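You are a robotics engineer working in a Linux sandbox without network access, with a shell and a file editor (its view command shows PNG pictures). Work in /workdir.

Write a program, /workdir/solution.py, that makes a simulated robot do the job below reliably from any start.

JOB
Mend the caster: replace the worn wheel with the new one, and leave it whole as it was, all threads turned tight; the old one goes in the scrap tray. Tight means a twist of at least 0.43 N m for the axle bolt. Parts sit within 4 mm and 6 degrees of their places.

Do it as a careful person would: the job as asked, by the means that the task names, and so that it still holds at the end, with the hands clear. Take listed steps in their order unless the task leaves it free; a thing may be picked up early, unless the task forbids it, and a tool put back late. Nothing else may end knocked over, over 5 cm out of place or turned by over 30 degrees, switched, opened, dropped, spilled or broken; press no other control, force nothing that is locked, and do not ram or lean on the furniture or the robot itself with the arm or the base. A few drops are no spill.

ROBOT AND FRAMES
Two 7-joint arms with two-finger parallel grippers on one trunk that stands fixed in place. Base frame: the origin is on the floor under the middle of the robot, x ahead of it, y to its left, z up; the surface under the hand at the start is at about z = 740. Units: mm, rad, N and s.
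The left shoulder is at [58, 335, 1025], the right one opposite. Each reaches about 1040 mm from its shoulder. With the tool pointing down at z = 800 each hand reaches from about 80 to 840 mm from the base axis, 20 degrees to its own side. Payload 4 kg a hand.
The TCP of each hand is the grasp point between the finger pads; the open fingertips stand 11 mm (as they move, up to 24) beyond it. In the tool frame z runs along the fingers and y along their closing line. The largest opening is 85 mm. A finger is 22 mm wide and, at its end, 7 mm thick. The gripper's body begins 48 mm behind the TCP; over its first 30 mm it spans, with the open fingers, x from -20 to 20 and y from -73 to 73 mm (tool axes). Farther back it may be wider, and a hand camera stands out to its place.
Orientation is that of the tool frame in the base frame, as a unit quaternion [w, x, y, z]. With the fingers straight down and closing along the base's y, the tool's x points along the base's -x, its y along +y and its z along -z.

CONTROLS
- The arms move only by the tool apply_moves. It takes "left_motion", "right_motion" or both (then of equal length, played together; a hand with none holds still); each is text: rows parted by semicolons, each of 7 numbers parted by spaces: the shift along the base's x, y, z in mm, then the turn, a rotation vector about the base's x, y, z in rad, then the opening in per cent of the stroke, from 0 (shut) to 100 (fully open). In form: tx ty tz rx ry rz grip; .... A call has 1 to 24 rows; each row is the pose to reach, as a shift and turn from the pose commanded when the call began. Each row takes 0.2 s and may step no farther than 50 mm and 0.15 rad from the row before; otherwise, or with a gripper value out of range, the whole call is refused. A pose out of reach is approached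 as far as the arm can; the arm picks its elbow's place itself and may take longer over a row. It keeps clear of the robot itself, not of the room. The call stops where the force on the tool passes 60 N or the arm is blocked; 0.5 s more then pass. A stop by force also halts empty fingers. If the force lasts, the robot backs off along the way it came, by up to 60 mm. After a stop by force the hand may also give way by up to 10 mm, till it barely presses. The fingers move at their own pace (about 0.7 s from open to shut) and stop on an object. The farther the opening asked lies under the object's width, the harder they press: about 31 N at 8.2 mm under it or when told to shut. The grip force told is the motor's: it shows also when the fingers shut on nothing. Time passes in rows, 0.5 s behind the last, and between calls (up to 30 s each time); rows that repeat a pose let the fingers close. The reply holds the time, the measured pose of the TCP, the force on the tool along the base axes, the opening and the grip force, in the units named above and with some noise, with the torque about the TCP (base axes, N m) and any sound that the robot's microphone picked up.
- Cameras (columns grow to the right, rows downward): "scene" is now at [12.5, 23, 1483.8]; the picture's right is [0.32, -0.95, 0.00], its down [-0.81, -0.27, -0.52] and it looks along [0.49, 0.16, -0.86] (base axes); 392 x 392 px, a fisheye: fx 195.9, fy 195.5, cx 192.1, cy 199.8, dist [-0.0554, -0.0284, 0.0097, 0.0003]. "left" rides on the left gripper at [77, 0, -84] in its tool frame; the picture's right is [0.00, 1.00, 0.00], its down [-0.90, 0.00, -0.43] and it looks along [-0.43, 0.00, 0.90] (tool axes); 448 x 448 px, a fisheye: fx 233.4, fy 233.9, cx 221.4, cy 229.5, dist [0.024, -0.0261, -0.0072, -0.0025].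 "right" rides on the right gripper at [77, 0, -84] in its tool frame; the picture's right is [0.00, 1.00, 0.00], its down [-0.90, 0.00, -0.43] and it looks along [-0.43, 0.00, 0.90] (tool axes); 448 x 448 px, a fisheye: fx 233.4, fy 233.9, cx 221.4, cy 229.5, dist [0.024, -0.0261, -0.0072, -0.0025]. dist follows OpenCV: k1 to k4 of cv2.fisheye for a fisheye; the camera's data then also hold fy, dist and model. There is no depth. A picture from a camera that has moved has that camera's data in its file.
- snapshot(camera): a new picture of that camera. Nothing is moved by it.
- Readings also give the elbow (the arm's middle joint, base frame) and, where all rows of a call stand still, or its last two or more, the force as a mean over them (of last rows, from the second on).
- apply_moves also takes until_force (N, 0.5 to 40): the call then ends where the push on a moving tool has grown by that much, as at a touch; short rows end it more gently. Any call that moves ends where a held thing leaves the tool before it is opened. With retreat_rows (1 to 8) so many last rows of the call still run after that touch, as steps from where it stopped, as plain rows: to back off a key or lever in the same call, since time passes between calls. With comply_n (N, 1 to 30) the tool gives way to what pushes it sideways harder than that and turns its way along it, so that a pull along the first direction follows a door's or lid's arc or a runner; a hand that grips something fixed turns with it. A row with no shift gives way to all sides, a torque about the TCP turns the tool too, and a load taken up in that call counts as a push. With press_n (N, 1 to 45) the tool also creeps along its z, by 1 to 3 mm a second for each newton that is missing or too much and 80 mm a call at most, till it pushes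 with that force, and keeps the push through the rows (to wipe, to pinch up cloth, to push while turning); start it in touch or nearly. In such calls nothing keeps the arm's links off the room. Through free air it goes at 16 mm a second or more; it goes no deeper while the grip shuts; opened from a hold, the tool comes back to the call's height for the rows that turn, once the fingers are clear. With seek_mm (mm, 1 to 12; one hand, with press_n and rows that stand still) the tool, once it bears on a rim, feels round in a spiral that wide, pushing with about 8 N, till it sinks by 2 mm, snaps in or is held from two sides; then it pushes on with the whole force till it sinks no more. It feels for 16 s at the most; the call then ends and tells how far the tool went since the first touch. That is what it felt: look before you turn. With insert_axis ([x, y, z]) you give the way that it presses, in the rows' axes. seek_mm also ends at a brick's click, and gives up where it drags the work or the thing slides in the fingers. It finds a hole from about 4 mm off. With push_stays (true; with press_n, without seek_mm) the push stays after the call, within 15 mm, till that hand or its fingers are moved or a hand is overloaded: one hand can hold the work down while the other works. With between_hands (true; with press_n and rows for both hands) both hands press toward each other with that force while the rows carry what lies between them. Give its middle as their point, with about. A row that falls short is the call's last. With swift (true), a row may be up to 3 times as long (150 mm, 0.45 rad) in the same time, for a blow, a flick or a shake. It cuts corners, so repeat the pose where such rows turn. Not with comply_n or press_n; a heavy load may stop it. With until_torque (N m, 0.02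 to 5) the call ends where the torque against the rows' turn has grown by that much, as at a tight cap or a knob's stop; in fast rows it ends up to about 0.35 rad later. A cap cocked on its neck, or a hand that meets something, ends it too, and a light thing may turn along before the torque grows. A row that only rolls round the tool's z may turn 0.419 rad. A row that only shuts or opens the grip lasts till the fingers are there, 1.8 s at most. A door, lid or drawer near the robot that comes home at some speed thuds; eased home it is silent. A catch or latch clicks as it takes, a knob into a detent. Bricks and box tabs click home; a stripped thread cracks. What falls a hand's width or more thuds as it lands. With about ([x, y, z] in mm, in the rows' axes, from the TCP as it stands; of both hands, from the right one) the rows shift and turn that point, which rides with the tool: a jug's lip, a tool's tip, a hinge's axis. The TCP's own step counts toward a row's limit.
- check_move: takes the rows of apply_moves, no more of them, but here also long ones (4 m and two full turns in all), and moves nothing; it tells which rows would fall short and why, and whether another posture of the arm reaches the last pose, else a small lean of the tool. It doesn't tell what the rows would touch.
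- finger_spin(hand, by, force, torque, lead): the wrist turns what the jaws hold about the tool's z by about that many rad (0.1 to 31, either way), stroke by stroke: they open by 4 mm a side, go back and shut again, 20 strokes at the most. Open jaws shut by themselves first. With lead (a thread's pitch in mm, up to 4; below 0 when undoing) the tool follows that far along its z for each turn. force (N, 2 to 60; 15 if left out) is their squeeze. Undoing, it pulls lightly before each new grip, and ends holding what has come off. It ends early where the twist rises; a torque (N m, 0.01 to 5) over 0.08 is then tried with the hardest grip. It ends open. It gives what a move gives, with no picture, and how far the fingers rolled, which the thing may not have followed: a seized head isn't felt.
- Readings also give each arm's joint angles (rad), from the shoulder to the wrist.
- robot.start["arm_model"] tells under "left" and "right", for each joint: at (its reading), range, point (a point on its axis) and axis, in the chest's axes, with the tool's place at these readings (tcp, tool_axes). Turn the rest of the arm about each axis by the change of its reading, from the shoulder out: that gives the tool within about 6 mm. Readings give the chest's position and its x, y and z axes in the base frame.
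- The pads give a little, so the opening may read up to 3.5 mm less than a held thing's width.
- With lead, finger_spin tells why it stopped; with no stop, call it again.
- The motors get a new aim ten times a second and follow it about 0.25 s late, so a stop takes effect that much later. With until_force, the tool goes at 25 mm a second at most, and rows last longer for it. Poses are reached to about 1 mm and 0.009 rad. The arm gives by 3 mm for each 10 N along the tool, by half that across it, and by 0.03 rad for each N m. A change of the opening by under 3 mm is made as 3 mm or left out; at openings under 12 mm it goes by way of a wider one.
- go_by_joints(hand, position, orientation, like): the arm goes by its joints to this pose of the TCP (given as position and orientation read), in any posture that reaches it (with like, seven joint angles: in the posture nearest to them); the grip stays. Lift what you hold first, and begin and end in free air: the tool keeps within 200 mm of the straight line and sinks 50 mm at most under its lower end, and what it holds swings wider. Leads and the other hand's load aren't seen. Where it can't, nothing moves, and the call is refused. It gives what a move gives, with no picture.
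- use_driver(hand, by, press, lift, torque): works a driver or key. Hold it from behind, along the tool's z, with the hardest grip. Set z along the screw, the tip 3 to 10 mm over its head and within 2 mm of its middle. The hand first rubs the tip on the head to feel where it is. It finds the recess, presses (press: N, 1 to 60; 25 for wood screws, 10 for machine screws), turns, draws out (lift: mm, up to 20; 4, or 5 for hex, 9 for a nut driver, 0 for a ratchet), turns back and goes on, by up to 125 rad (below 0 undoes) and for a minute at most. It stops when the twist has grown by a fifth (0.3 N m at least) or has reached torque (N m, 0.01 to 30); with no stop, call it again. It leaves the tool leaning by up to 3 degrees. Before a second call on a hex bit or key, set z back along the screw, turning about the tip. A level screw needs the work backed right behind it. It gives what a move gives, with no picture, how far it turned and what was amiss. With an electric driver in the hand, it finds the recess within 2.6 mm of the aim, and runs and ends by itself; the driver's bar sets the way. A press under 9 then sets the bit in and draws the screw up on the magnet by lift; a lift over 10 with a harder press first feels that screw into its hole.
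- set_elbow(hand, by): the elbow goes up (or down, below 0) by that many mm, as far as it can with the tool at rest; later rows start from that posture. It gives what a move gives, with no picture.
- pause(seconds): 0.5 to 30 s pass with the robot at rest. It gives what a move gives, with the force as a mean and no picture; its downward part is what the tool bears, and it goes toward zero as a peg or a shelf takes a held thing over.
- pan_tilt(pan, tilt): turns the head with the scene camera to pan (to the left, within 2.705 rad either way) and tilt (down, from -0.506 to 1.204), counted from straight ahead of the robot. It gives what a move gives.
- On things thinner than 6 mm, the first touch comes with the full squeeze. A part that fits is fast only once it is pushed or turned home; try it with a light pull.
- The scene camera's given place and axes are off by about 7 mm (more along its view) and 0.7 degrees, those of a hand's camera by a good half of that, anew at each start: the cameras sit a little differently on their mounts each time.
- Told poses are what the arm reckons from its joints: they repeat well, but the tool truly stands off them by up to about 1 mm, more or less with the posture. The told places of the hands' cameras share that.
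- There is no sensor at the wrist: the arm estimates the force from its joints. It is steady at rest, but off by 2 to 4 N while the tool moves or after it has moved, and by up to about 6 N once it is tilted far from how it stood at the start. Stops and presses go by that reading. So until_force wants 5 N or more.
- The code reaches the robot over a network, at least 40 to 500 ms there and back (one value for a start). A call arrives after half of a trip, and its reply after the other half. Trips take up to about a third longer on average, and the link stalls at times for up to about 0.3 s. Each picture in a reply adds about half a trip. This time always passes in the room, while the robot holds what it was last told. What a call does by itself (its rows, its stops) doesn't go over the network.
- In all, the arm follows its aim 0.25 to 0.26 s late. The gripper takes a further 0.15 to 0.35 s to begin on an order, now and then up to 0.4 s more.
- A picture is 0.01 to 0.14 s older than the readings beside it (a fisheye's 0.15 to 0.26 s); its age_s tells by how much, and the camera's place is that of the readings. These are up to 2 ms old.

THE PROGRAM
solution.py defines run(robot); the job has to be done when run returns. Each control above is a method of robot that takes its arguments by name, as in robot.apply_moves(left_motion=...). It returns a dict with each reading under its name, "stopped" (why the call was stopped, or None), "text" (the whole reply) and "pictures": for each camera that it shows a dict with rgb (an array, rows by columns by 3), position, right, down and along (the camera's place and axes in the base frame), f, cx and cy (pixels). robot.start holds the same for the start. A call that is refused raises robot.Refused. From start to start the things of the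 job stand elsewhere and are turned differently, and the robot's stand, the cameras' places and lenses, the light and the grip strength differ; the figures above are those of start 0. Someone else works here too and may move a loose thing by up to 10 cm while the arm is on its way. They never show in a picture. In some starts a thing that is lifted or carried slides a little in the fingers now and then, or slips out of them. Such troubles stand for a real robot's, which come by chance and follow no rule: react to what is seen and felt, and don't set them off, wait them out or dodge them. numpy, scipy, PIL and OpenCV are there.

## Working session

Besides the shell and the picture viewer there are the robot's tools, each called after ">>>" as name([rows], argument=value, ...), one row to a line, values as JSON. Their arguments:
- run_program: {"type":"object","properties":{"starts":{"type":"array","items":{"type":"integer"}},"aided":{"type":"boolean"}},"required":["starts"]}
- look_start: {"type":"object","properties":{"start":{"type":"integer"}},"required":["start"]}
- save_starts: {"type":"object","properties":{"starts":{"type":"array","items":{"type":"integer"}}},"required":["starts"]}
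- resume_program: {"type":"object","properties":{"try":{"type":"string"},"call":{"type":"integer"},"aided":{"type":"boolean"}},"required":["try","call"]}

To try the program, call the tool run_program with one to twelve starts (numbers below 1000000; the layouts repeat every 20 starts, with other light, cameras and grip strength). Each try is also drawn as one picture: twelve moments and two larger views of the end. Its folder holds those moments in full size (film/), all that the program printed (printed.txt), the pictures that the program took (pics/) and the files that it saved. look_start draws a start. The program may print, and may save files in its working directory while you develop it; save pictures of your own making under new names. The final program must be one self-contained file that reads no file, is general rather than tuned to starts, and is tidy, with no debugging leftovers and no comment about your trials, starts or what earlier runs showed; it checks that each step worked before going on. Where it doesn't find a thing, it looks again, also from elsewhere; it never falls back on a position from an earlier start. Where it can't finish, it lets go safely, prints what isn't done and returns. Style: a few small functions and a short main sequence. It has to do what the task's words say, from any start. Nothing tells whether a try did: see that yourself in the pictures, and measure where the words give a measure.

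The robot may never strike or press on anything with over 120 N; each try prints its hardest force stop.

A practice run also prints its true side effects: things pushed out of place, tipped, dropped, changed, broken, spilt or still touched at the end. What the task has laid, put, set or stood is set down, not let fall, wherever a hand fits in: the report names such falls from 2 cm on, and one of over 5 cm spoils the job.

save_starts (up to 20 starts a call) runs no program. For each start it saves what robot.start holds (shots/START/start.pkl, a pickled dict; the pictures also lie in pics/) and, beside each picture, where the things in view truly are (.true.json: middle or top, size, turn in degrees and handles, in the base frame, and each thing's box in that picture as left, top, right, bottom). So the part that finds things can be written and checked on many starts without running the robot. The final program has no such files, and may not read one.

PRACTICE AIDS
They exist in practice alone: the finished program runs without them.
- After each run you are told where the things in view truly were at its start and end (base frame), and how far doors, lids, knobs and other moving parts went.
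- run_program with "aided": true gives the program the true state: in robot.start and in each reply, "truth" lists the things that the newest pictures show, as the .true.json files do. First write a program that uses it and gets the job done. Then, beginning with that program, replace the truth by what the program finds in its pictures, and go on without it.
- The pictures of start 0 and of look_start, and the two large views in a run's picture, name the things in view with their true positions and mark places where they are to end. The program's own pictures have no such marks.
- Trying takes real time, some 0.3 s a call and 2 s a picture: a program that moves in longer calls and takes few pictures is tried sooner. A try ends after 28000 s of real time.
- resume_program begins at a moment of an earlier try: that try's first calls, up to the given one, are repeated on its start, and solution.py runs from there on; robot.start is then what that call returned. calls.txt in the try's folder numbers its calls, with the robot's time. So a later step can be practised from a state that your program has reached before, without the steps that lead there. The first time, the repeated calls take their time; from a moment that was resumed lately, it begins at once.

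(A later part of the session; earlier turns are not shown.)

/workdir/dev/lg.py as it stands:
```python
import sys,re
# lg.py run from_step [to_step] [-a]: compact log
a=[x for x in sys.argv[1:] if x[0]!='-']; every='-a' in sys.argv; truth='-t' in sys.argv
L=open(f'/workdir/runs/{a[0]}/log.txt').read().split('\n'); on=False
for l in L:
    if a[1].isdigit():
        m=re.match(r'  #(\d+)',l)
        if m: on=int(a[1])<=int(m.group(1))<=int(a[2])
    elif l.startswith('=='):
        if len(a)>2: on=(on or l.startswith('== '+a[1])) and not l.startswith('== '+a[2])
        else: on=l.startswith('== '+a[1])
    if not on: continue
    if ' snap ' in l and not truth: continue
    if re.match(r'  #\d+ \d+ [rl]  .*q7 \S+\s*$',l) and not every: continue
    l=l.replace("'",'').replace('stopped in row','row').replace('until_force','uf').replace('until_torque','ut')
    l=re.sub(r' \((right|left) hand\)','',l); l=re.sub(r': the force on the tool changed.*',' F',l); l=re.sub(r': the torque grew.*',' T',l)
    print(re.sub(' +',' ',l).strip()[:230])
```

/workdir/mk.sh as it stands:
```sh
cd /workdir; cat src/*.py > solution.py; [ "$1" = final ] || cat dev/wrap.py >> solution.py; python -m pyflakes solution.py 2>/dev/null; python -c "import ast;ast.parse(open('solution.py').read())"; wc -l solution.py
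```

>>> run_program(starts=[1012,1013,1014,1015,1016,1017,1018,1019,1020,1021])

```text
start 1012: the program ran to its end; ended at 804 s after 327 calls; force stops 0; side effects: none; picture: runs/077_start1012/film.png
truly, at the start (base frame, mm): caster holder middle [476.0, -74.0, 799.0], turned -108.0 degrees; new wheel middle [412.0, -299.0, 809.0], turned -93.0 degrees; thread guard middle [424.0, -57.0, 834.0], turned -108.0 degrees; bolt cover middle [424.0, -57.0, 863.0], turned -108.0 degrees; worn wheel middle [424.0, -57.0, 826.0], turned -108.0 degrees; scrap tray top [460.0, 180.0, 744.0], turned -90.0 degrees; scrap tray middle [460.0, 180.0, 760.0], turned -90.0 degrees; hex key middle [512.0, -461.0, 804.0], turned -77.0 degrees; wheel stand middle [412.0, -299.0, 770.0], turned -93.0 degrees; leaflet middle [746.0, -30.0, 873.0], turned -82.0 degrees; tool block middle [530.0, -447.0, 765.0], turned -77.0 degrees
truly, at the end (base frame, mm): caster holder middle [476.0, -74.0, 799.0], turned -108.0 degrees; new wheel middle [424.0, -56.0, 826.0], turned -52.0 degrees; thread guard middle [424.0, -56.0, 834.0], turned -83.0 degrees; bolt cover middle [424.0, -57.0, 863.0], turned -111.0 degrees; worn wheel middle [454.0, 168.0, 758.0], turned -69.0 degrees; scrap tray top [460.0, 180.0, 744.0], turned -90.0 degrees; hex key middle [512.0, -460.0, 804.0], turned -76.0 degrees; tool block middle [530.0, -447.0, 765.0], turned -76.0 degrees

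start 1013: the program ran to its end; ended at 834 s after 347 calls; force stops 0; side effects: none; picture: runs/077_start1013/film.png
truly, at the start (base frame, mm): caster holder middle [546.0, -169.0, 799.0], turned -105.0 degrees; new wheel middle [485.0, -338.0, 809.0], turned -88.0 degrees; thread guard middle [493.0, -155.0, 834.0], turned -105.0 degrees; bolt cover middle [493.0, -155.0, 863.0], turned -105.0 degrees; worn wheel middle [493.0, -155.0, 826.0], turned -105.0 degrees; scrap tray top [510.0, 130.0, 744.0], turned -90.0 degrees; wheel stand middle [485.0, -338.0, 770.0], turned -88.0 degrees; hex key middle [558.0, -496.0, 804.0], turned -103.0 degrees; tool block middle [580.0, -491.0, 765.0], turned -103.0 degrees; scrap tray middle [510.0, 130.0, 760.0], turned -90.0 degrees
truly, at the end (base frame, mm): 
lay_cover_down: it slipped out of the fingers
park_bolt: it slipped out of the fingers
scrap_worn_wheel: it slipped out of the fingers
put_cover_on: the fingers do not get down to the cover
put_cover_on: the fingers do not get down to the cover
put_cover_on: the fingers do not get down to the cover
put_cover_on: the fingers do not get down to the cover
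put_cover_on: the fingers do not get down to the cover
Not done: scrap worn wheel, put cover on, press cover, clear away

start 1014: the program ran to its end; ended at 842 s after 335 calls; force stops 0; side effects: none; picture: runs/077_start1014/film.png
truly, at the start (base frame, mm): caster holder middle [519.0, -42.0, 799.0], turned -64.0 degrees; new wheel middle [540.0, -292.0, 809.0], turned -80.0 degrees; thread guard middle [469.0, -65.0, 834.0], turned -64.0 degrees; bolt cover middle [469.0, -65.0, 863.0], turned -64.0 degrees; worn wheel middle [469.0, -65.0, 826.0], turned -64.0 degrees; scrap tray top [460.0, 230.0, 744.0], turned -90.0 degrees; hex key middle [606.0, -461.0, 804.0], turned -67.0 degrees; wheel stand middle [540.0, -292.0, 770.0], turned -80.0 degrees; scrap tray middle [460.0, 230.0, 760.0], turned -90.0 degrees; tool block middle [620.0, -444.0, 765.0], turned -67.0 degrees; leaflet middle [777.0, 24.0, 873.0], turned -97.0 degrees
truly, at the end (base frame, mm): caster holder middle [519.0, -42.0, 799.0], turned -64.0 degrees; new wheel middle [470.0, -66.0, 826.0], turned -33.0 degrees; thread guard middle [470.0, -66.0, 834.0], turned -20.0 degrees; bolt cover middle [469.0, -65.0, 863.0], turned -68.0 degrees; worn wheel middle [455.0, 220.0, 758.0], turned -11.0 degrees; scrap tray top [460.0, 230.0, 744.0], turned -90.0 degrees; hex key middle [606.0, -463.0, 804.0], turned -67.0 degrees

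start 1015: the program ran to its end; ended at 788 s after 317 calls; force stops 0; side effects: none; picture: runs/077_start1015/film.png
truly, at the start (base frame, mm): caster holder middle [538.0, -89.0, 799.0], turned -106.0 degrees; new wheel middle [318.0, -163.0, 809.0], turned -99.0 degrees; thread guard middle [485.0, -74.0, 834.0], turned -106.0 degrees; bolt cover middle [485.0, -74.0, 863.0], turned -106.0 degrees; worn wheel middle [485.0, -74.0, 826.0], turned -106.0 degrees; scrap tray top [460.0, 180.0, 744.0], turned -90.0 degrees; wheel stand middle [318.0, -163.0, 770.0], turned -99.0 degrees; scrap tray middle [460.0, 180.0, 760.0], turned -90.0 degrees; hex key middle [564.0, -447.0, 804.0], turned -104.0 degrees; tool block middle [586.0, -443.0, 765.0], turned -104.0 degrees
truly, at the end (base frame, mm): caster holder middle [538.0, -89.0, 799.0], turned -106.0 degrees; new wheel middle [485.0, -73.0, 826.0], turned -75.0 degrees; thread guard middle [486.0, -74.0, 834.0], turned -70.0 degrees; bolt cover middle [485.0, -74.0, 863.0], turned -106.0 degrees; worn wheel middle [452.0, 179.0, 758.0], turned -75.0 degrees; scrap tray top [461.0, 180.0, 744.0], turned -90.0 degrees; hex key middle [565.0, -447.0, 804.0], turned -104.0 degrees

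start 1016: the program ran to its end; ended at 920 s after 343 calls; force stops 0; side effects: none; picture: runs/077_start1016/film.png
truly, at the start (base frame, mm): caster holder middle [492.0, -25.0, 799.0], turned -86.0 degrees; new wheel middle [502.0, -274.0, 809.0], turned -86.0 degrees; thread guard middle [437.0, -29.0, 834.0], turned -86.0 degrees; bolt cover middle [437.0, -29.0, 863.0], turned -86.0 degrees; worn wheel middle [437.0, -29.0, 826.0], turned -86.0 degrees; scrap tray top [410.0, 230.0, 744.0], turned -90.0 degrees; hex key middle [552.0, -441.0, 804.0], turned -71.0 degrees; wheel stand middle [502.0, -274.0, 770.0], turned -86.0 degrees; scrap tray middle [410.0, 230.0, 760.0], turned -90.0 degrees; tool block middle [568.0, -425.0, 765.0], turned -71.0 degrees; leaflet middle [754.0, -103.0, 873.0], turned -87.0 degrees
truly, at the end (base frame, mm): caster holder middle [492.0, -26.0, 799.0], turned -86.0 degrees; new wheel middle [437.0, -29.0, 826.0], turned -51.0 degrees; thread guard middle [436.0, -30.0, 834.0], turned -67.0 degrees; bolt cover middle [437.0, -30.0, 863.0], turned -86.0 degrees; worn wheel middle [406.0, 218.0, 758.0], turned -41.0 degrees; scrap tray top [410.0, 230.0, 744.0], turned -90.0 degrees; hex key middle [552.0, -441.0, 804.0], turned -71.0 degrees

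start 1017: the program ran to its end; ended at 826 s after 311 calls; force stops 0; side effects: none; picture: runs/077_start1017/film.png
truly, at the start (base frame, mm): caster holder middle [478.0, -25.0, 799.0], turned -138.0 degrees; new wheel middle [399.0, -252.0, 809.0], turned -84.0 degrees; thread guard middle [441.0, 16.0, 834.0], turned -138.0 degrees; bolt cover middle [441.0, 16.0, 863.0], turned -138.0 degrees; worn wheel middle [441.0, 16.0, 826.0], turned -138.0 degrees; scrap tray top [460.0, 230.0, 744.0], turned -90.0 degrees; scrap tray middle [460.0, 230.0, 760.0], turned -90.0 degrees; hex key middle [563.0, -348.0, 804.0], turned -115.0 degrees; wheel stand middle [399.0, -252.0, 770.0], turned -84.0 degrees; leaflet middle [783.0, 46.0, 873.0], turned -97.0 degrees; tool block middle [586.0, -348.0, 765.0], turned -115.0 degrees
truly, at the end (base frame, mm): caster holder middle [478.0, -25.0, 799.0], turned -138.0 degrees; new wheel middle [441.0, 16.0, 826.0], turned -38.0 degrees; thread guard middle [441.0, 17.0, 834.0], turned -110.0 degrees; bolt cover middle [441.0, 16.0, 863.0], turned -138.0 degrees; worn wheel middle [456.0, 215.0, 758.0], turned -103.0 degrees; scrap tray top [460.0, 230.0, 744.0], turned -90.0 degrees; hex key middle [565.0, -347.0, 804.0], turned -114.0 degrees

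start 1018: the program ran to its end; ended at 840 s after 336 calls; force stops 0; side effects: none; picture: runs/077_start1018/film.png
truly, at the start (base frame, mm): caster holder middle [657.0, -58.0, 799.0], turned -75.0 degrees; new wheel middle [712.0, -235.0, 809.0], turned -104.0 degrees; thread guard middle [604.0, -73.0, 834.0], turned -75.0 degrees; bolt cover middle [604.0, -73.0, 863.0], turned -75.0 degrees; worn wheel middle [604.0, -73.0, 826.0], turned -75.0 degrees; scrap tray top [610.0, 180.0, 744.0], turned -90.0 degrees; scrap tray middle [610.0, 180.0, 760.0], turned -90.0 degrees
truly, at the end (base frame, mm): caster holder middle [655.0, -59.0, 799.0], turned -75.0 degrees; new wheel middle [603.0, -73.0, 826.0], turned -80.0 degrees; thread guard middle [602.0, -73.0, 834.0], turned -27.0 degrees; bolt cover middle [602.0, -73.0, 863.0], turned -75.0 degrees; worn wheel middle [602.0, 174.0, 758.0], turned -40.0 degrees; scrap tray top [610.0, 180.0, 744.0], turned -90.0 degrees

start 1019: the program ran to its end; ended at 825 s after 333 calls; force stops 0; side effects: none; picture: runs/077_start1019/film.png
truly, at the start (base frame, mm): caster holder middle [401.0, 36.0, 799.0], turned -78.0 degrees; new wheel middle [383.0, -182.0, 809.0], turned -129.0 degrees; thread guard middle [347.0, 25.0, 834.0], turned -78.0 degrees; bolt cover middle [347.0, 25.0, 863.0], turned -78.0 degrees; worn wheel middle [347.0, 25.0, 826.0], turned -78.0 degrees; scrap tray top [410.0, 280.0, 744.0], turned -90.0 degrees; wheel stand middle [383.0, -182.0, 770.0], turned -129.0 degrees; hex key middle [554.0, -394.0, 804.0], turned -96.0 degrees; leaflet middle [661.0, -55.0, 873.0], turned -95.0 degrees; scrap tray middle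 [410.0, 280.0, 760.0], turned -90.0 degrees; tool block middle [575.0, -386.0, 765.0], turned -96.0 degrees
truly, at the end (base frame, mm): caster holder middle [401.0, 35.0, 799.0], turned -77.0 degrees; new wheel middle [347.0, 24.0, 826.0], turned -94.0 degrees; thread guard middle [347.0, 24.0, 834.0], turned -49.0 degrees; bolt cover middle [347.0, 23.0, 863.0], turned -76.0 degrees; worn wheel middle [405.0, 262.0, 758.0], turned -38.0 degrees; scrap tray top [410.0, 280.0, 744.0], turned -90.0 degrees; hex key middle [553.0, -395.0, 804.0], turned -96.0 degrees

start 1020: the program ran to its end; ended at 1280 s after 518 calls; force stops 0; side effects: none; picture: runs/077_start1020/film.png
truly, at the start (base frame, mm): caster holder middle [491.0, 82.0, 799.0], turned -90.0 degrees; new wheel middle [459.0, -175.0, 809.0], turned -93.0 degrees; thread guard middle [436.0, 83.0, 834.0], turned -90.0 degrees; bolt cover middle [436.0, 83.0, 863.0], turned -90.0 degrees; worn wheel middle [436.0, 83.0, 826.0], turned -90.0 degrees; scrap tray top [460.0, 330.0, 744.0], turned -90.0 degrees; scrap tray middle [460.0, 330.0, 760.0], turned -90.0 degrees; wheel stand middle [459.0, -175.0, 770.0], turned -93.0 degrees; hex key middle [517.0, -359.0, 804.0], turned -65.0 degrees; tool block middle [531.0, -341.0, 765.0], turned -65.0 degrees; leaflet middle [759.0, 26.0, 873.0], turned -98.0 degrees
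truly, at the end (base frame, mm): caster holder middle [491.0, 82.0, 799.0], turned -90.0 degrees; new wheel middle [436.0, 83.0, 826.0], turned -47.0 degrees; thread guard middle [437.0, 83.0, 834.0], turned -64.0 degrees; bolt cover middle [436.0, 83.0, 863.0], turned -101.0 degrees; worn wheel middle [457.0, 319.0, 758.0], turned -57.0 degrees; scrap tray top [460.0, 330.0, 744.0], turned -90.0 degrees; hex key middle [516.0, -358.0, 804.0], turned 115.0 degrees
return_key: it slipped out of the fingers
tighten_bolt: the key does not turn the bolt tight
put_cover_on: the fingers did not get hold of the cover

start 1021: the program ran to its end; ended at 846 s after 338 calls; force stops 0; side effects: none; picture: runs/077_start1021/film.png
truly, at the start (base frame, mm): caster holder middle [416.0, 11.0, 799.0], turned -92.0 degrees; new wheel middle [485.0, -185.0, 809.0], turned -89.0 degrees; thread guard middle [361.0, 13.0, 834.0], turned -92.0 degrees; bolt cover middle [361.0, 13.0, 863.0], turned -92.0 degrees; worn wheel middle [361.0, 13.0, 826.0], turned -92.0 degrees; scrap tray top [460.0, 280.0, 744.0], turned -90.0 degrees; hex key middle [474.0, -333.0, 804.0], turned -114.0 degrees; wheel stand middle [485.0, -185.0, 770.0], turned -89.0 degrees; scrap tray middle [460.0, 280.0, 760.0], turned -90.0 degrees; tool block middle [496.0, -332.0, 765.0], turned -114.0 degrees; leaflet middle [719.0, -10.0, 873.0], turned -73.0 degrees
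truly, at the end (base frame, mm): caster holder middle [416.0, 11.0, 799.0], turned -92.0 degrees; new wheel middle [363.0, 13.0, 826.0], turned -59.0 degrees; thread guard middle [362.0, 13.0, 834.0], turned -75.0 degrees; bolt cover middle [361.0, 13.0, 863.0], turned -94.0 degrees; worn wheel middle [456.0, 266.0, 758.0], turned -52.0 degrees; scrap tray top [460.0, 280.0, 744.0], turned -90.0 degrees; hex key middle [475.0, -333.0, 804.0], turned -114.0 degrees; tool block middle [496.0, -332.0, 765.0], turned -114.0 degrees
```

View /workdir/runs/077_start1013/film.png

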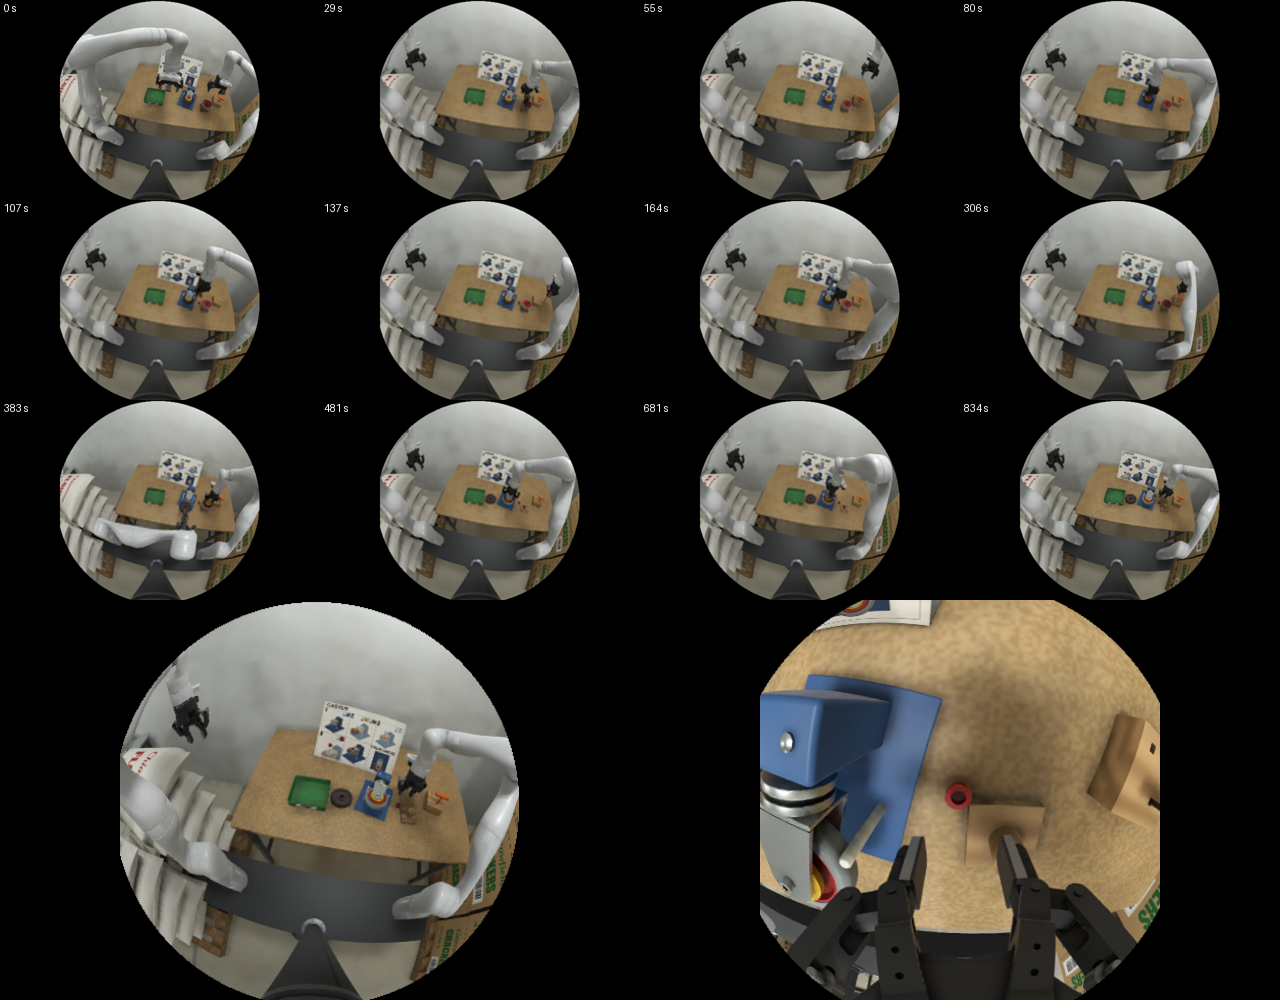

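```bash
cd /workdir && cp solution.py old/solution_077.py && mkdir -p old/src_077 && cp src/* old/src_077/ && ls runs/077_start1013 runs/077_start1013/film && ls runs/077_start1013/pics | tr '\n' ' ' && cat runs/077_start1013/printed.txt
```

```text
runs/077_start1013:
calls.txt
film
film.png
pics
printed.txt
solution.py

runs/077_start1013/film:
00_0s.png
01_29s.png
02_55s.png
03_80s.png
04_107s.png
05_137s.png
06_164s.png
07_306s.png
08_383s.png
09_481s.png
10_681s.png
11_834s.png
000_left.json 000_left.png 000_right.json 000_right.png 000_scene.json 000_scene.png 007_right.json 007_right.png 011_right.json 011_right.png 015_right.json 015_right.png 018_right.json 018_right.png 023_right.json 023_right.png 026_right.json 026_right.png 030_right.json 030_right.png 034_right.json 034_right.png 037_right.json 037_right.png 041_right.json 041_right.png 044_right.json 044_right.png 048_right.json 048_right.png 051_right.json 051_right.png 065_right.json 065_right.png 076_right.json 076_right.png 095_right.json 095_right.png 108_right.json 108_right.png 112_right.json 112_right.png 130_right.json 130_right.png 139_right.json 139_right.png 146_right.json 146_right.png 149_right.json 149_right.png 152_right.json 152_right.png 165_right.json 165_right.png 174_right.json 174_right.png 196_right.json 196_right.png 199_right.json 199_right.png 202_right.json 202_right.png 227_right.json 227_right.png 230_right.json 230_right.png 242_right.json 242_right.png 245_right.json 245_right.png 256_right.json 256_right.png 259_right.json 259_right.png 262_right.json 262_right.png 270_right.json 270_right.png 280_right.json 280_right.png 300_right.json 300_right.png 308_right.json 308_right.png 333_right.json 333_right.png 343_right.json 343_right.png 346_right.json 346_right.png 349_right.json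 349_right.png 352_right.json 352_right.png 361_right.json 361_right.png 369_right.json 369_right.png 377_right.json 377_right.png 384_right.json 384_right.png lay_cover_down: it slipped out of the fingers
park_bolt: it slipped out of the fingers
scrap_worn_wheel: it slipped out of the fingers
put_cover_on: the fingers do not get down to the cover
put_cover_on: the fingers do not get down to the cover
put_cover_on: the fingers do not get down to the cover
put_cover_on: the fingers do not get down to the cover
put_cover_on: the fingers do not get down to the cover
Not done: scrap worn wheel, put cover on, press cover, clear away
```

```bash
cd /workdir && sh mk.sh
```

```text
1124 solution.py
```

>>> run_program(starts=[2002,2003,2004,2005,2006,2007,2008,2009,2010,2011,2012,2013], aided=true)

```text
start 2002: the program ran to its end; ended at 885 s after 307 calls; force stops 0; side effects: none; picture: runs/078_start2002/film.png
truly, at the start (base frame, mm): caster holder middle [478.0, -44.0, 799.0], turned -78.0 degrees; new wheel middle [470.0, -224.0, 809.0], turned -114.0 degrees; thread guard middle [424.0, -55.0, 834.0], turned -78.0 degrees; bolt cover middle [424.0, -55.0, 863.0], turned -78.0 degrees; worn wheel middle [424.0, -55.0, 826.0], turned -78.0 degrees; scrap tray top [510.0, 230.0, 744.0], turned -90.0 degrees; hex key middle [603.0, -390.0, 804.0], turned -87.0 degrees; scrap tray middle [510.0, 230.0, 760.0], turned -90.0 degrees; wheel stand middle [470.0, -224.0, 770.0], turned -114.0 degrees; leaflet middle [731.0, 1.0, 873.0], turned -91.0 degrees; tool block middle [623.0, -379.0, 765.0], turned -87.0 degrees
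truly, at the end (base frame, mm): caster holder middle [478.0, -44.0, 799.0], turned -78.0 degrees; new wheel middle [425.0, -55.0, 826.0], turned -89.0 degrees; thread guard middle [424.0, -55.0, 834.0], turned -54.0 degrees; bolt cover middle [424.0, -55.0, 863.0], turned -78.0 degrees; worn wheel middle [505.0, 221.0, 758.0], turned -34.0 degrees; scrap tray top [510.0, 230.0, 744.0], turned -90.0 degrees; hex key middle [602.0, -389.0, 804.0], turned -87.0 degrees
t885 end

start 2003: the program ran to its end; ended at 885 s after 321 calls; force stops 0; side effects: none; picture: runs/078_start2003/film.png
truly, at the start (base frame, mm): caster holder middle [606.0, 6.0, 799.0], turned -117.0 degrees; new wheel middle [528.0, -197.0, 809.0], turned -68.0 degrees; thread guard middle [557.0, 31.0, 834.0], turned -117.0 degrees; bolt cover middle [557.0, 31.0, 863.0], turned -117.0 degrees; worn wheel middle [557.0, 31.0, 826.0], turned -117.0 degrees; scrap tray top [560.0, 280.0, 744.0], turned -90.0 degrees; scrap tray middle [560.0, 280.0, 760.0], turned -90.0 degrees; wheel stand middle [528.0, -197.0, 770.0], turned -68.0 degrees; hex key middle [644.0, -408.0, 804.0], turned -86.0 degrees; tool block middle [663.0, -397.0, 765.0], turned -86.0 degrees
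truly, at the end (base frame, mm): caster holder middle [607.0, 7.0, 799.0], turned -118.0 degrees; new wheel middle [559.0, 33.0, 826.0], turned -33.0 degrees; thread guard middle [559.0, 32.0, 834.0], turned -91.0 degrees; bolt cover middle [558.0, 32.0, 863.0], turned -117.0 degrees; worn wheel middle [554.0, 267.0, 758.0], turned -77.0 degrees; scrap tray top [560.0, 280.0, 744.0], turned -90.0 degrees; hex key middle [643.0, -409.0, 804.0], turned -86.0 degrees
t885 end

start 2004: the program ran to its end; ended at 887 s after 336 calls; force stops 0; side effects: none; picture: runs/078_start2004/film.png
truly, at the start (base frame, mm): caster holder middle [470.0, 69.0, 799.0], turned -64.0 degrees; new wheel middle [300.0, -121.0, 809.0], turned -105.0 degrees; thread guard middle [421.0, 45.0, 834.0], turned -64.0 degrees; bolt cover middle [421.0, 45.0, 863.0], turned -64.0 degrees; worn wheel middle [421.0, 45.0, 826.0], turned -64.0 degrees; scrap tray top [410.0, 280.0, 744.0], turned -90.0 degrees; hex key middle [437.0, -368.0, 804.0], turned -110.0 degrees; tool block middle [459.0, -366.0, 765.0], turned -110.0 degrees; leaflet middle [730.0, 14.0, 873.0], turned -85.0 degrees; wheel stand middle [300.0, -121.0, 770.0], turned -105.0 degrees; scrap tray middle [410.0, 280.0, 760.0], turned -90.0 degrees
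truly, at the end (base frame, mm): caster holder middle [470.0, 69.0, 799.0], turned -64.0 degrees; new wheel middle [421.0, 45.0, 826.0], turned -75.0 degrees; thread guard middle [420.0, 45.0, 834.0], turned -20.0 degrees; bolt cover middle [421.0, 45.0, 863.0], turned -64.0 degrees; worn wheel middle [399.0, 281.0, 758.0], turned -29.0 degrees; scrap tray top [410.0, 280.0, 744.0], turned -90.0 degrees; hex key middle [437.0, -369.0, 804.0], turned -109.0 degrees; tool block middle [459.0, -366.0, 765.0], turned -110.0 degrees
t474 fit_new_wheel: the arm finds no way to a pose
t887 end

start 2005: the program ran to its end; ended at 912 s after 353 calls; force stops 0; side effects: none; picture: runs/078_start2005/film.png
truly, at the start (base frame, mm): caster holder middle [615.0, -107.0, 799.0], turned -89.0 degrees; new wheel middle [512.0, -294.0, 809.0], turned -99.0 degrees; thread guard middle [560.0, -108.0, 834.0], turned -89.0 degrees; bolt cover middle [560.0, -108.0, 863.0], turned -89.0 degrees; worn wheel middle [560.0, -108.0, 826.0], turned -89.0 degrees; scrap tray top [560.0, 180.0, 744.0], turned -90.0 degrees; scrap tray middle [560.0, 180.0, 760.0], turned -90.0 degrees; wheel stand middle [512.0, -294.0, 770.0], turned -99.0 degrees; hex key middle [637.0, -452.0, 804.0], turned -93.0 degrees
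truly, at the end (base frame, mm): caster holder middle [615.0, -106.0, 799.0], turned -89.0 degrees; new wheel middle [562.0, -107.0, 826.0], turned -70.0 degrees; thread guard middle [561.0, -107.0, 834.0], turned -60.0 degrees; bolt cover middle [560.0, -108.0, 863.0], turned -88.0 degrees; worn wheel middle [551.0, 172.0, 758.0], turned -48.0 degrees; scrap tray top [560.0, 180.0, 744.0], turned -90.0 degrees; hex key middle [636.0, -454.0, 804.0], turned -92.0 degrees
t532 put_bolt_in: it slipped out of the fingers
t912 end

start 2006: the program ran to its end; ended at 951 s after 367 calls; force stops 0; side effects: none; picture: runs/078_start2006/film.png
truly, at the start (base frame, mm): caster holder middle [527.0, -31.0, 799.0], turned -119.0 degrees; new wheel middle [495.0, -239.0, 809.0], turned -75.0 degrees; thread guard middle [479.0, -5.0, 834.0], turned -119.0 degrees; bolt cover middle [479.0, -5.0, 863.0], turned -119.0 degrees; worn wheel middle [479.0, -5.0, 826.0], turned -119.0 degrees; scrap tray top [560.0, 230.0, 744.0], turned -90.0 degrees; scrap tray middle [560.0, 230.0, 760.0], turned -90.0 degrees; hex key middle [550.0, -430.0, 804.0], turned -113.0 degrees; wheel stand middle [495.0, -239.0, 770.0], turned -75.0 degrees
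truly, at the end (base frame, mm): caster holder middle [527.0, -31.0, 799.0], turned -119.0 degrees; new wheel middle [480.0, -6.0, 826.0], turned -30.0 degrees; thread guard middle [479.0, -6.0, 834.0], turned -86.0 degrees; bolt cover middle [479.0, -5.0, 863.0], turned -118.0 degrees; worn wheel middle [552.0, 218.0, 758.0], turned -89.0 degrees; scrap tray top [560.0, 230.0, 744.0], turned -90.0 degrees; hex key middle [550.0, -429.0, 804.0], turned -112.0 degrees
t951 end

start 2007: the program ran to its end; ended at 877 s after 330 calls; force stops 0; side effects: none; picture: runs/078_start2007/film.png
truly, at the start (base frame, mm): caster holder middle [596.0, 11.0, 799.0], turned -119.0 degrees; new wheel middle [625.0, -210.0, 809.0], turned -113.0 degrees; thread guard middle [548.0, 38.0, 834.0], turned -119.0 degrees; bolt cover middle [548.0, 38.0, 863.0], turned -119.0 degrees; worn wheel middle [548.0, 38.0, 826.0], turned -119.0 degrees; scrap tray top [560.0, 280.0, 744.0], turned -90.0 degrees; wheel stand middle [625.0, -210.0, 770.0], turned -113.0 degrees; scrap tray middle [560.0, 280.0, 760.0], turned -90.0 degrees
truly, at the end (base frame, mm): caster holder middle [595.0, 11.0, 799.0], turned -118.0 degrees; new wheel middle [548.0, 37.0, 826.0], turned -88.0 degrees; thread guard middle [547.0, 37.0, 834.0], turned -105.0 degrees; bolt cover middle [547.0, 37.0, 863.0], turned -118.0 degrees; worn wheel middle [559.0, 269.0, 758.0], turned -81.0 degrees; scrap tray top [560.0, 280.0, 744.0], turned -90.0 degrees
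t877 end

start 2008: the program ran to its end; ended at 897 s after 341 calls; force stops 0; side effects: none; picture: runs/078_start2008/film.png
truly, at the start (base frame, mm): caster holder middle [511.0, 5.0, 799.0], turned -87.0 degrees; new wheel middle [625.0, -202.0, 809.0], turned -97.0 degrees; thread guard middle [456.0, 1.0, 834.0], turned -87.0 degrees; bolt cover middle [456.0, 1.0, 863.0], turned -87.0 degrees; worn wheel middle [456.0, 1.0, 826.0], turned -87.0 degrees; scrap tray top [560.0, 280.0, 744.0], turned -90.0 degrees; scrap tray middle [560.0, 280.0, 760.0], turned -90.0 degrees; wheel stand middle [625.0, -202.0, 770.0], turned -97.0 degrees; hex key middle [698.0, -347.0, 804.0], turned -101.0 degrees
truly, at the end (base frame, mm): caster holder middle [511.0, 5.0, 799.0], turned -87.0 degrees; new wheel middle [457.0, 2.0, 826.0], turned -86.0 degrees; thread guard middle [456.0, 2.0, 834.0], turned -87.0 degrees; bolt cover middle [456.0, 1.0, 863.0], turned -86.0 degrees; worn wheel middle [542.0, 250.0, 758.0], turned -50.0 degrees; scrap tray top [560.0, 279.0, 744.0], turned -90.0 degrees
t897 end

start 2009: the program ran to its end; ended at 1399 s after 848 calls; force stops 0; side effects: none; picture: runs/078_start2009/film.png
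truly, at the start (base frame, mm): caster holder middle [523.0, -7.0, 799.0], turned -97.0 degrees; new wheel middle [557.0, -176.0, 809.0], turned -90.0 degrees; thread guard middle [468.0, 0.0, 834.0], turned -97.0 degrees; bolt cover middle [468.0, 0.0, 863.0], turned -97.0 degrees; worn wheel middle [468.0, 0.0, 826.0], turned -97.0 degrees; scrap tray top [460.0, 230.0, 744.0], turned -90.0 degrees; hex key middle [481.0, -422.0, 804.0], turned -125.0 degrees; wheel stand middle [557.0, -176.0, 770.0], turned -90.0 degrees; scrap tray middle [460.0, 230.0, 760.0], turned -90.0 degrees; tool block middle [503.0, -425.0, 765.0], turned -125.0 degrees
truly, at the end (base frame, mm): caster holder middle [522.0, -7.0, 799.0], turned -97.0 degrees; new wheel middle [551.0, -141.0, 788.0], turned -105.0 degrees; thread guard middle [468.0, -1.0, 834.0], turned -97.0 degrees; axle bolt middle [544.0, -419.0, 783.0], turned 41.0 degrees; bolt cover middle [400.0, -233.0, 749.0], turned -127.0 degrees; worn wheel middle [468.0, -1.0, 826.0], turned -97.0 degrees; scrap tray top [460.0, 230.0, 744.0], turned -90.0 degrees; wheel stand middle [557.0, -178.0, 770.0], turned -90.0 degrees; hex key middle [438.0, -450.0, 799.0], turned -47.0 degrees; tool block middle [505.0, -422.0, 765.0], turned -127.0 degrees; leaflet middle [788.0, -119.0, 873.0], turned -90.0 degrees
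t75 lay_cover_down: it slipped out of the fingers
t125 return_key: it slipped out of the fingers
t387 stand_up: it does not go into its hole
t540 stand_up: it does not go into its hole
t692 stand_up: it does not go into its hole
t845 stand_up: it does not go into its hole
t998 stand_up: it does not go into its hole
t1219 pull_worn_wheel: the new wheel is not to be seen
t1263 pull_worn_wheel: the new wheel is not to be seen
t1308 pull_worn_wheel: the new wheel is not to be seen
t1352 pull_worn_wheel: the new wheel is not to be seen
t1396 pull_worn_wheel: the new wheel is not to be seen
t1399 Not done: return key, pull worn wheel, change over, fit new wheel, centre new wheel, put bolt in, run bolt down, tighten bolt, return key, put cover on, press cover, clear away
t1399 end

start 2010: the program ran to its end; ended at 771 s after 318 calls; force stops 0; side effects: none; picture: runs/078_start2010/film.png
truly, at the start (base frame, mm): caster holder middle [550.0, 102.0, 799.0], turned -104.0 degrees; new wheel middle [592.0, -98.0, 809.0], turned -125.0 degrees; thread guard middle [497.0, 115.0, 834.0], turned -104.0 degrees; bolt cover middle [497.0, 115.0, 863.0], turned -104.0 degrees; worn wheel middle [497.0, 115.0, 826.0], turned -104.0 degrees; scrap tray top [510.0, 330.0, 744.0], turned -90.0 degrees; scrap tray middle [510.0, 330.0, 760.0], turned -90.0 degrees; hex key middle [451.0, -280.0, 804.0], turned -92.0 degrees; tool block middle [471.0, -270.0, 765.0], turned -92.0 degrees; wheel stand middle [592.0, -98.0, 770.0], turned -125.0 degrees; leaflet middle [810.0, 225.0, 873.0], turned -84.0 degrees
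truly, at the end (base frame, mm): caster holder middle [550.0, 102.0, 799.0], turned -104.0 degrees; new wheel middle [497.0, 116.0, 826.0], turned -101.0 degrees; thread guard middle [497.0, 116.0, 834.0], turned -95.0 degrees; bolt cover middle [497.0, 115.0, 863.0], turned -103.0 degrees; worn wheel middle [506.0, 315.0, 758.0], turned -73.0 degrees; scrap tray top [510.0, 330.0, 744.0], turned -90.0 degrees; hex key middle [452.0, -279.0, 804.0], turned -92.0 degrees
t771 end

start 2011: the program ran to its end; ended at 1013 s after 360 calls; force stops 0; side effects: none; picture: runs/078_start2011/film.png
truly, at the start (base frame, mm): caster holder middle [615.0, 74.0, 799.0], turned -113.0 degrees; new wheel middle [518.0, -154.0, 809.0], turned -89.0 degrees; thread guard middle [565.0, 96.0, 834.0], turned -113.0 degrees; bolt cover middle [565.0, 96.0, 863.0], turned -113.0 degrees; worn wheel middle [565.0, 96.0, 826.0], turned -113.0 degrees; scrap tray top [560.0, 330.0, 744.0], turned -90.0 degrees; scrap tray middle [560.0, 330.0, 760.0], turned -90.0 degrees; wheel stand middle [518.0, -154.0, 770.0], turned -89.0 degrees; hex key middle [671.0, -189.0, 804.0], turned -126.0 degrees
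truly, at the end (base frame, mm): caster holder middle [615.0, 74.0, 799.0], turned -113.0 degrees; new wheel middle [564.0, 96.0, 826.0], turned -56.0 degrees; thread guard middle [564.0, 95.0, 834.0], turned -84.0 degrees; bolt cover middle [564.0, 95.0, 863.0], turned -114.0 degrees; worn wheel middle [555.0, 317.0, 758.0], turned -67.0 degrees; scrap tray top [560.0, 330.0, 744.0], turned -90.0 degrees
t1013 end

start 2012: the program ran to its end; ended at 662 s after 289 calls; force stops 0; side effects: none; picture: runs/078_start2012/film.png
truly, at the start (base frame, mm): caster holder middle [476.0, -74.0, 799.0], turned -108.0 degrees; new wheel middle [412.0, -300.0, 809.0], turned -93.0 degrees; thread guard middle [424.0, -57.0, 834.0], turned -108.0 degrees; bolt cover middle [424.0, -57.0, 863.0], turned -108.0 degrees; worn wheel middle [424.0, -57.0, 826.0], turned -108.0 degrees; scrap tray top [460.0, 180.0, 744.0], turned -90.0 degrees; scrap tray middle [460.0, 180.0, 760.0], turned -90.0 degrees; hex key middle [512.0, -461.0, 804.0], turned -77.0 degrees; wheel stand middle [412.0, -300.0, 770.0], turned -93.0 degrees; leaflet middle [746.0, -30.0, 873.0], turned -82.0 degrees; tool block middle [529.0, -447.0, 765.0], turned -77.0 degrees
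truly, at the end (base frame, mm): caster holder middle [478.0, -76.0, 799.0], turned -108.0 degrees; new wheel middle [314.0, -12.0, 754.0], turned -63.0 degrees; thread guard middle [315.0, -12.0, 762.0], turned -96.0 degrees; axle bolt middle [554.0, -415.0, 783.0], turned 34.0 degrees; bolt cover middle [547.0, -268.0, 749.0], turned -142.0 degrees; worn wheel middle [454.0, 169.0, 758.0], turned -68.0 degrees; scrap tray top [460.0, 180.0, 744.0], turned -90.0 degrees; hex key middle [513.0, -460.0, 804.0], turned -77.0 degrees; tool block middle [530.0, -447.0, 765.0], turned -77.0 degrees
t460 fit_new_wheel: the arm finds no way to a pose
t531 fit_new_wheel: the new wheel does not go into the fork
t567 fit_new_wheel: the new wheel does not go into the fork
t603 fit_new_wheel: the new wheel does not go into the fork
t639 fit_new_wheel: the new wheel does not go into the fork
t662 Not done: fit new wheel, centre new wheel, put bolt in, run bolt down, tighten bolt, return key, put cover on, press cover, clear away
t662 end

start 2013: the program ran to its end; ended at 834 s after 338 calls; force stops 0; side effects: none; picture: runs/078_start2013/film.png
truly, at the start (base frame, mm): caster holder middle [546.0, -169.0, 799.0], turned -105.0 degrees; new wheel middle [485.0, -338.0, 809.0], turned -88.0 degrees; thread guard middle [493.0, -155.0, 834.0], turned -105.0 degrees; bolt cover middle [493.0, -155.0, 863.0], turned -105.0 degrees; worn wheel middle [493.0, -155.0, 826.0], turned -105.0 degrees; scrap tray top [510.0, 130.0, 744.0], turned -90.0 degrees; hex key middle [558.0, -496.0, 804.0], turned -103.0 degrees; tool block middle [580.0, -491.0, 765.0], turned -103.0 degrees; wheel stand middle [485.0, -338.0, 770.0], turned -88.0 degrees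; scrap tray middle [510.0, 130.0, 760.0], turned -90.0 degrees; leaflet middle [825.0, -60.0, 873.0], turned -101.0 degrees
truly, at the end (base frame, mm): caster holder middle [546.0, -169.0, 799.0], turned -105.0 degrees; new wheel middle [494.0, -155.0, 826.0], turned -52.0 degrees; thread guard middle [493.0, -155.0, 834.0], turned -68.0 degrees; bolt cover middle [493.0, -155.0, 863.0], turned -104.0 degrees; worn wheel middle [500.0, 120.0, 758.0], turned -61.0 degrees; scrap tray top [510.0, 130.0, 744.0], turned -90.0 degrees; hex key middle [559.0, -495.0, 804.0], turned -102.0 degrees
t834 end
```

```bash
cd /workdir && python dev/lg.py 078_start2012 fit_new_wheel centre -a | cut -c1-150 | head -64
```

```text
== fit_new_wheel 444
#154 447 r [362.0 -103.4 940.1] F[-1 0 1] tz-0.08 gap72.1 q7 -0.19
see caster [423.5 -57.3 854.0] y162 g0.5 m0.86 s1.00
#157 452 r [335.4 -307.0 916.9] F[-1 0 -0] tz-0.08 gap72.1 q7 -0.04
see thread guard [412.0 -299.5 831.0] y0 g-0.7 m0.99 s1.00
#160 458 r go_by_joints [379.7 -468.9 1175.3] F[1 -0 -1] tz-0.23 gap72.4 q7 0.01
#161 460 l [380.0 468.6 1174.8] F[-2 -1 2] tz-0.01 gap46.4 q7 0.01
REFUSED go_by_joints it found no way there; nothing moved {hand: left, position: [322.24736706416616, -266.8705990488347, 978.5840079980956], orientat
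#162 check left hand would fall short: row 1 (row 1: the arm would meet the robots body; short by 127.0 mm and 0.279 rad; another posture of the arm r
!! fit_new_wheel: the arm finds no way to a pose
#163 464 r [361.6 -102.8 939.7] F[-0 0 -0] tz-0.09 gap72.1 q7 -0.19
see caster [423.4 -57.4 854.0] y161 g0.5 m0.85 s1.00
#166 469 r [335.3 -306.7 917.2] F[1 2 0] tz-0.13 gap72.1 q7 -0.03
see thread guard [411.9 -299.4 831.0] y0 g-0.7 m0.99 s1.00
#169 475 r go_by_joints [380.2 -468.4 1175.6] F[-0 1 0] tz-0.23 gap72.4 q7 0.01
#170 476 r [380.2 -468.6 1175.3] F[-1 1 0] tz-0.19 gap45.9 q7 0.00
#171 482 r go_by_joints [363.7 -216.6 978.4] F[2 -1 0] tz-0.64 gap45.9 q7 1.80
#172 check every row is in reach
#173 485 r [364.2 -216.6 819.0] F[1 1 -1] tz-0.49 gap45.9 q7 1.58
#174 488 r [384.1 -251.3 814.3] F[2 -1 -0] tz-0.53 gap45.9 q7 1.55 {uf: 8}
#175 490 r [384.0 -251.2 814.1] F[3 -0 0] tz-0.60 gap26.5 q7 1.55
#176 492 r [384.6 -251.6 834.4] F[3 -1 -2] tz-0.68 gap27.5 q7 1.57
#177 495 r [279.2 2.3 923.3] F[2 -0 -4] tz-0.43 gap27.3 q7 1.86
#178 497 r [280.3 2.3 830.4] F[1 -0 -3] tz-0.26 gap27.3 q7 1.77
#179 499 r [298.4 -3.4 831.8] F[0 -1 -3] tz-0.43 gap27.3 q7 1.76 {uf: 8} row 8 F
#180 500 r [296.2 -3.2 827.4] F[2 -0 -3] tz-0.45 gap27.3 q7 1.75
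#181 502 r [297.8 -3.3 828.3] F[0 0 -3] tz-0.47 gap27.3 q7 1.75 {uf: 6} row 3 F
#182 503 r [295.6 -2.7 828.8] F[1 -0 -3] tz-0.37 gap27.3 q7 1.76
#183 505 r [297.8 -4.0 828.4] F[0 -1 -3] tz-0.34 gap27.3 q7 1.76 {uf: 6} row 3 F
#184 506 r [296.1 -2.7 828.3] F[1 -1 -3] tz-0.31 gap27.3 q7 1.76
#185 507 r [298.2 -3.0 827.8] F[0 -1 -3] tz-0.32 gap27.3 q7 1.76 {uf: 6} row 3 F
#186 508 r [296.0 -3.4 829.7] F[2 -1 -2] tz-0.34 gap27.3 q7 1.76
#187 510 r [298.1 -4.3 829.3] F[1 -1 -2] tz-0.34 gap27.3 q7 1.76 {uf: 6} row 3 F
#188 511 r [296.3 -3.0 826.8] F[1 -1 -3] tz-0.27 gap27.3 q7 1.74
#189 513 r [297.6 -3.5 827.2] F[1 -1 -3] tz-0.37 gap27.3 q7 1.74 {uf: 6} row 3 F
#190 514 r [295.7 -2.9 829.6] F[1 -0 -4] tz-0.44 gap27.3 q7 1.76
#191 515 r [298.4 -3.6 830.0] F[0 -1 -3] tz-0.25 gap27.3 q7 1.76 {uf: 6} row 3 F
#192 516 r [296.1 -3.2 826.4] F[1 -1 -3] tz-0.07 gap27.3 q7 1.76
#193 518 r [297.8 -3.6 825.9] F[-0 -2 -3] tz-0.07 gap27.3 q7 1.76 {uf: 6} row 3 F
#194 519 r [295.4 -3.3 831.2] F[1 -2 -4] tz-0.18 gap27.3 q7 1.76
#195 521 r [298.8 -3.5 831.6] F[0 -2 -3] tz-0.14 gap27.3 q7 1.76 {uf: 6} row 3 F
#196 522 r [296.3 -3.3 825.7] F[1 -1 -3] tz-0.18 gap27.3 q7 1.75
#197 523 r [297.4 -4.0 825.2] F[1 -1 -2] tz-0.23 gap27.3 q7 1.75 {uf: 6} row 3 F
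#198 524 r [295.8 -2.9 831.7] F[1 -2 -3] tz-0.17 gap27.3 q7 1.75
#199 526 r [298.6 -3.9 831.8] F[0 -1 -3] tz-0.24 gap27.3 q7 1.75 {uf: 6} row 3 F
#200 527 r [296.4 -3.2 824.8] F[1 -1 -2] tz-0.17 gap27.3 q7 1.75
#201 529 r [297.5 -3.2 824.1] F[-0 -0 -2] tz-0.25 gap27.3 q7 1.75 {uf: 6} row 3 F
#202 530 r [295.5 -2.5 833.1] F[1 -1 -3] tz-0.32 gap27.3 q7 1.75
#203 531 r [298.9 -4.2 832.3] F[1 0 -3] tz-0.42 gap27.3 q7 1.75 {uf: 6} row 4 F
!! fit_new_wheel: the new wheel does not go into the fork
#204 533 r [280.0 2.0 831.6] F[1 -1 -3] tz-0.39 gap27.3 q7 1.76
#205 535 r [298.7 -3.6 831.2] F[0 -0 -2] tz-0.31 gap27.3 q7 1.75 {uf: 8} row 8 F
#206 536 r [296.5 -3.4 828.6] F[1 -1 -2] tz-0.23 gap27.3 q7 1.75
#207 538 r [298.4 -3.3 828.0] F[2 -1 -2] tz-0.32 gap27.3 q7 1.75 {uf: 6} row 3 F
#208 539 r [296.1 -3.4 830.0] F[2 -1 -3] tz-0.37 gap27.3 q7 1.75
#209 540 r [298.4 -4.4 828.6] F[1 -1 -2] tz-0.28 gap27.3 q7 1.75 {uf: 6} row 3 F
#210 542 r [296.5 -3.4 827.6] F[1 -1 -3] tz-0.18 gap27.3 q7 1.74
#211 543 r [298.5 -3.3 828.5] F[1 -2 -2] tz-0.16 gap27.3 q7 1.74 {uf: 6} row 3 F
#212 544 r [296.1 -3.3 828.8] F[1 -2 -2] tz-0.13 gap27.3 q7 1.75
#213 546 r [298.5 -4.5 829.0] F[0 -2 -3] tz-0.17 gap27.3 q7 1.75 {uf: 6} row 3 F
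#214 547 r [296.3 -3.1 827.1] F[1 -1 -2] tz-0.22 gap27.3 q7 1.75
#215 548 r [298.0 -3.9 826.8] F[0 -2 -2] tz-0.23 gap27.3 q7 1.75 {uf: 6} row 3 F
#216 550 r [295.9 -2.7 830.5] F[0 -1 -2] tz-0.34 gap27.3 q7 1.75
#217 551 r [299.1 -3.5 830.9] F[1 -1 -2] tz-0.40 gap27.3 q7 1.75 {uf: 6} row 3 F
```

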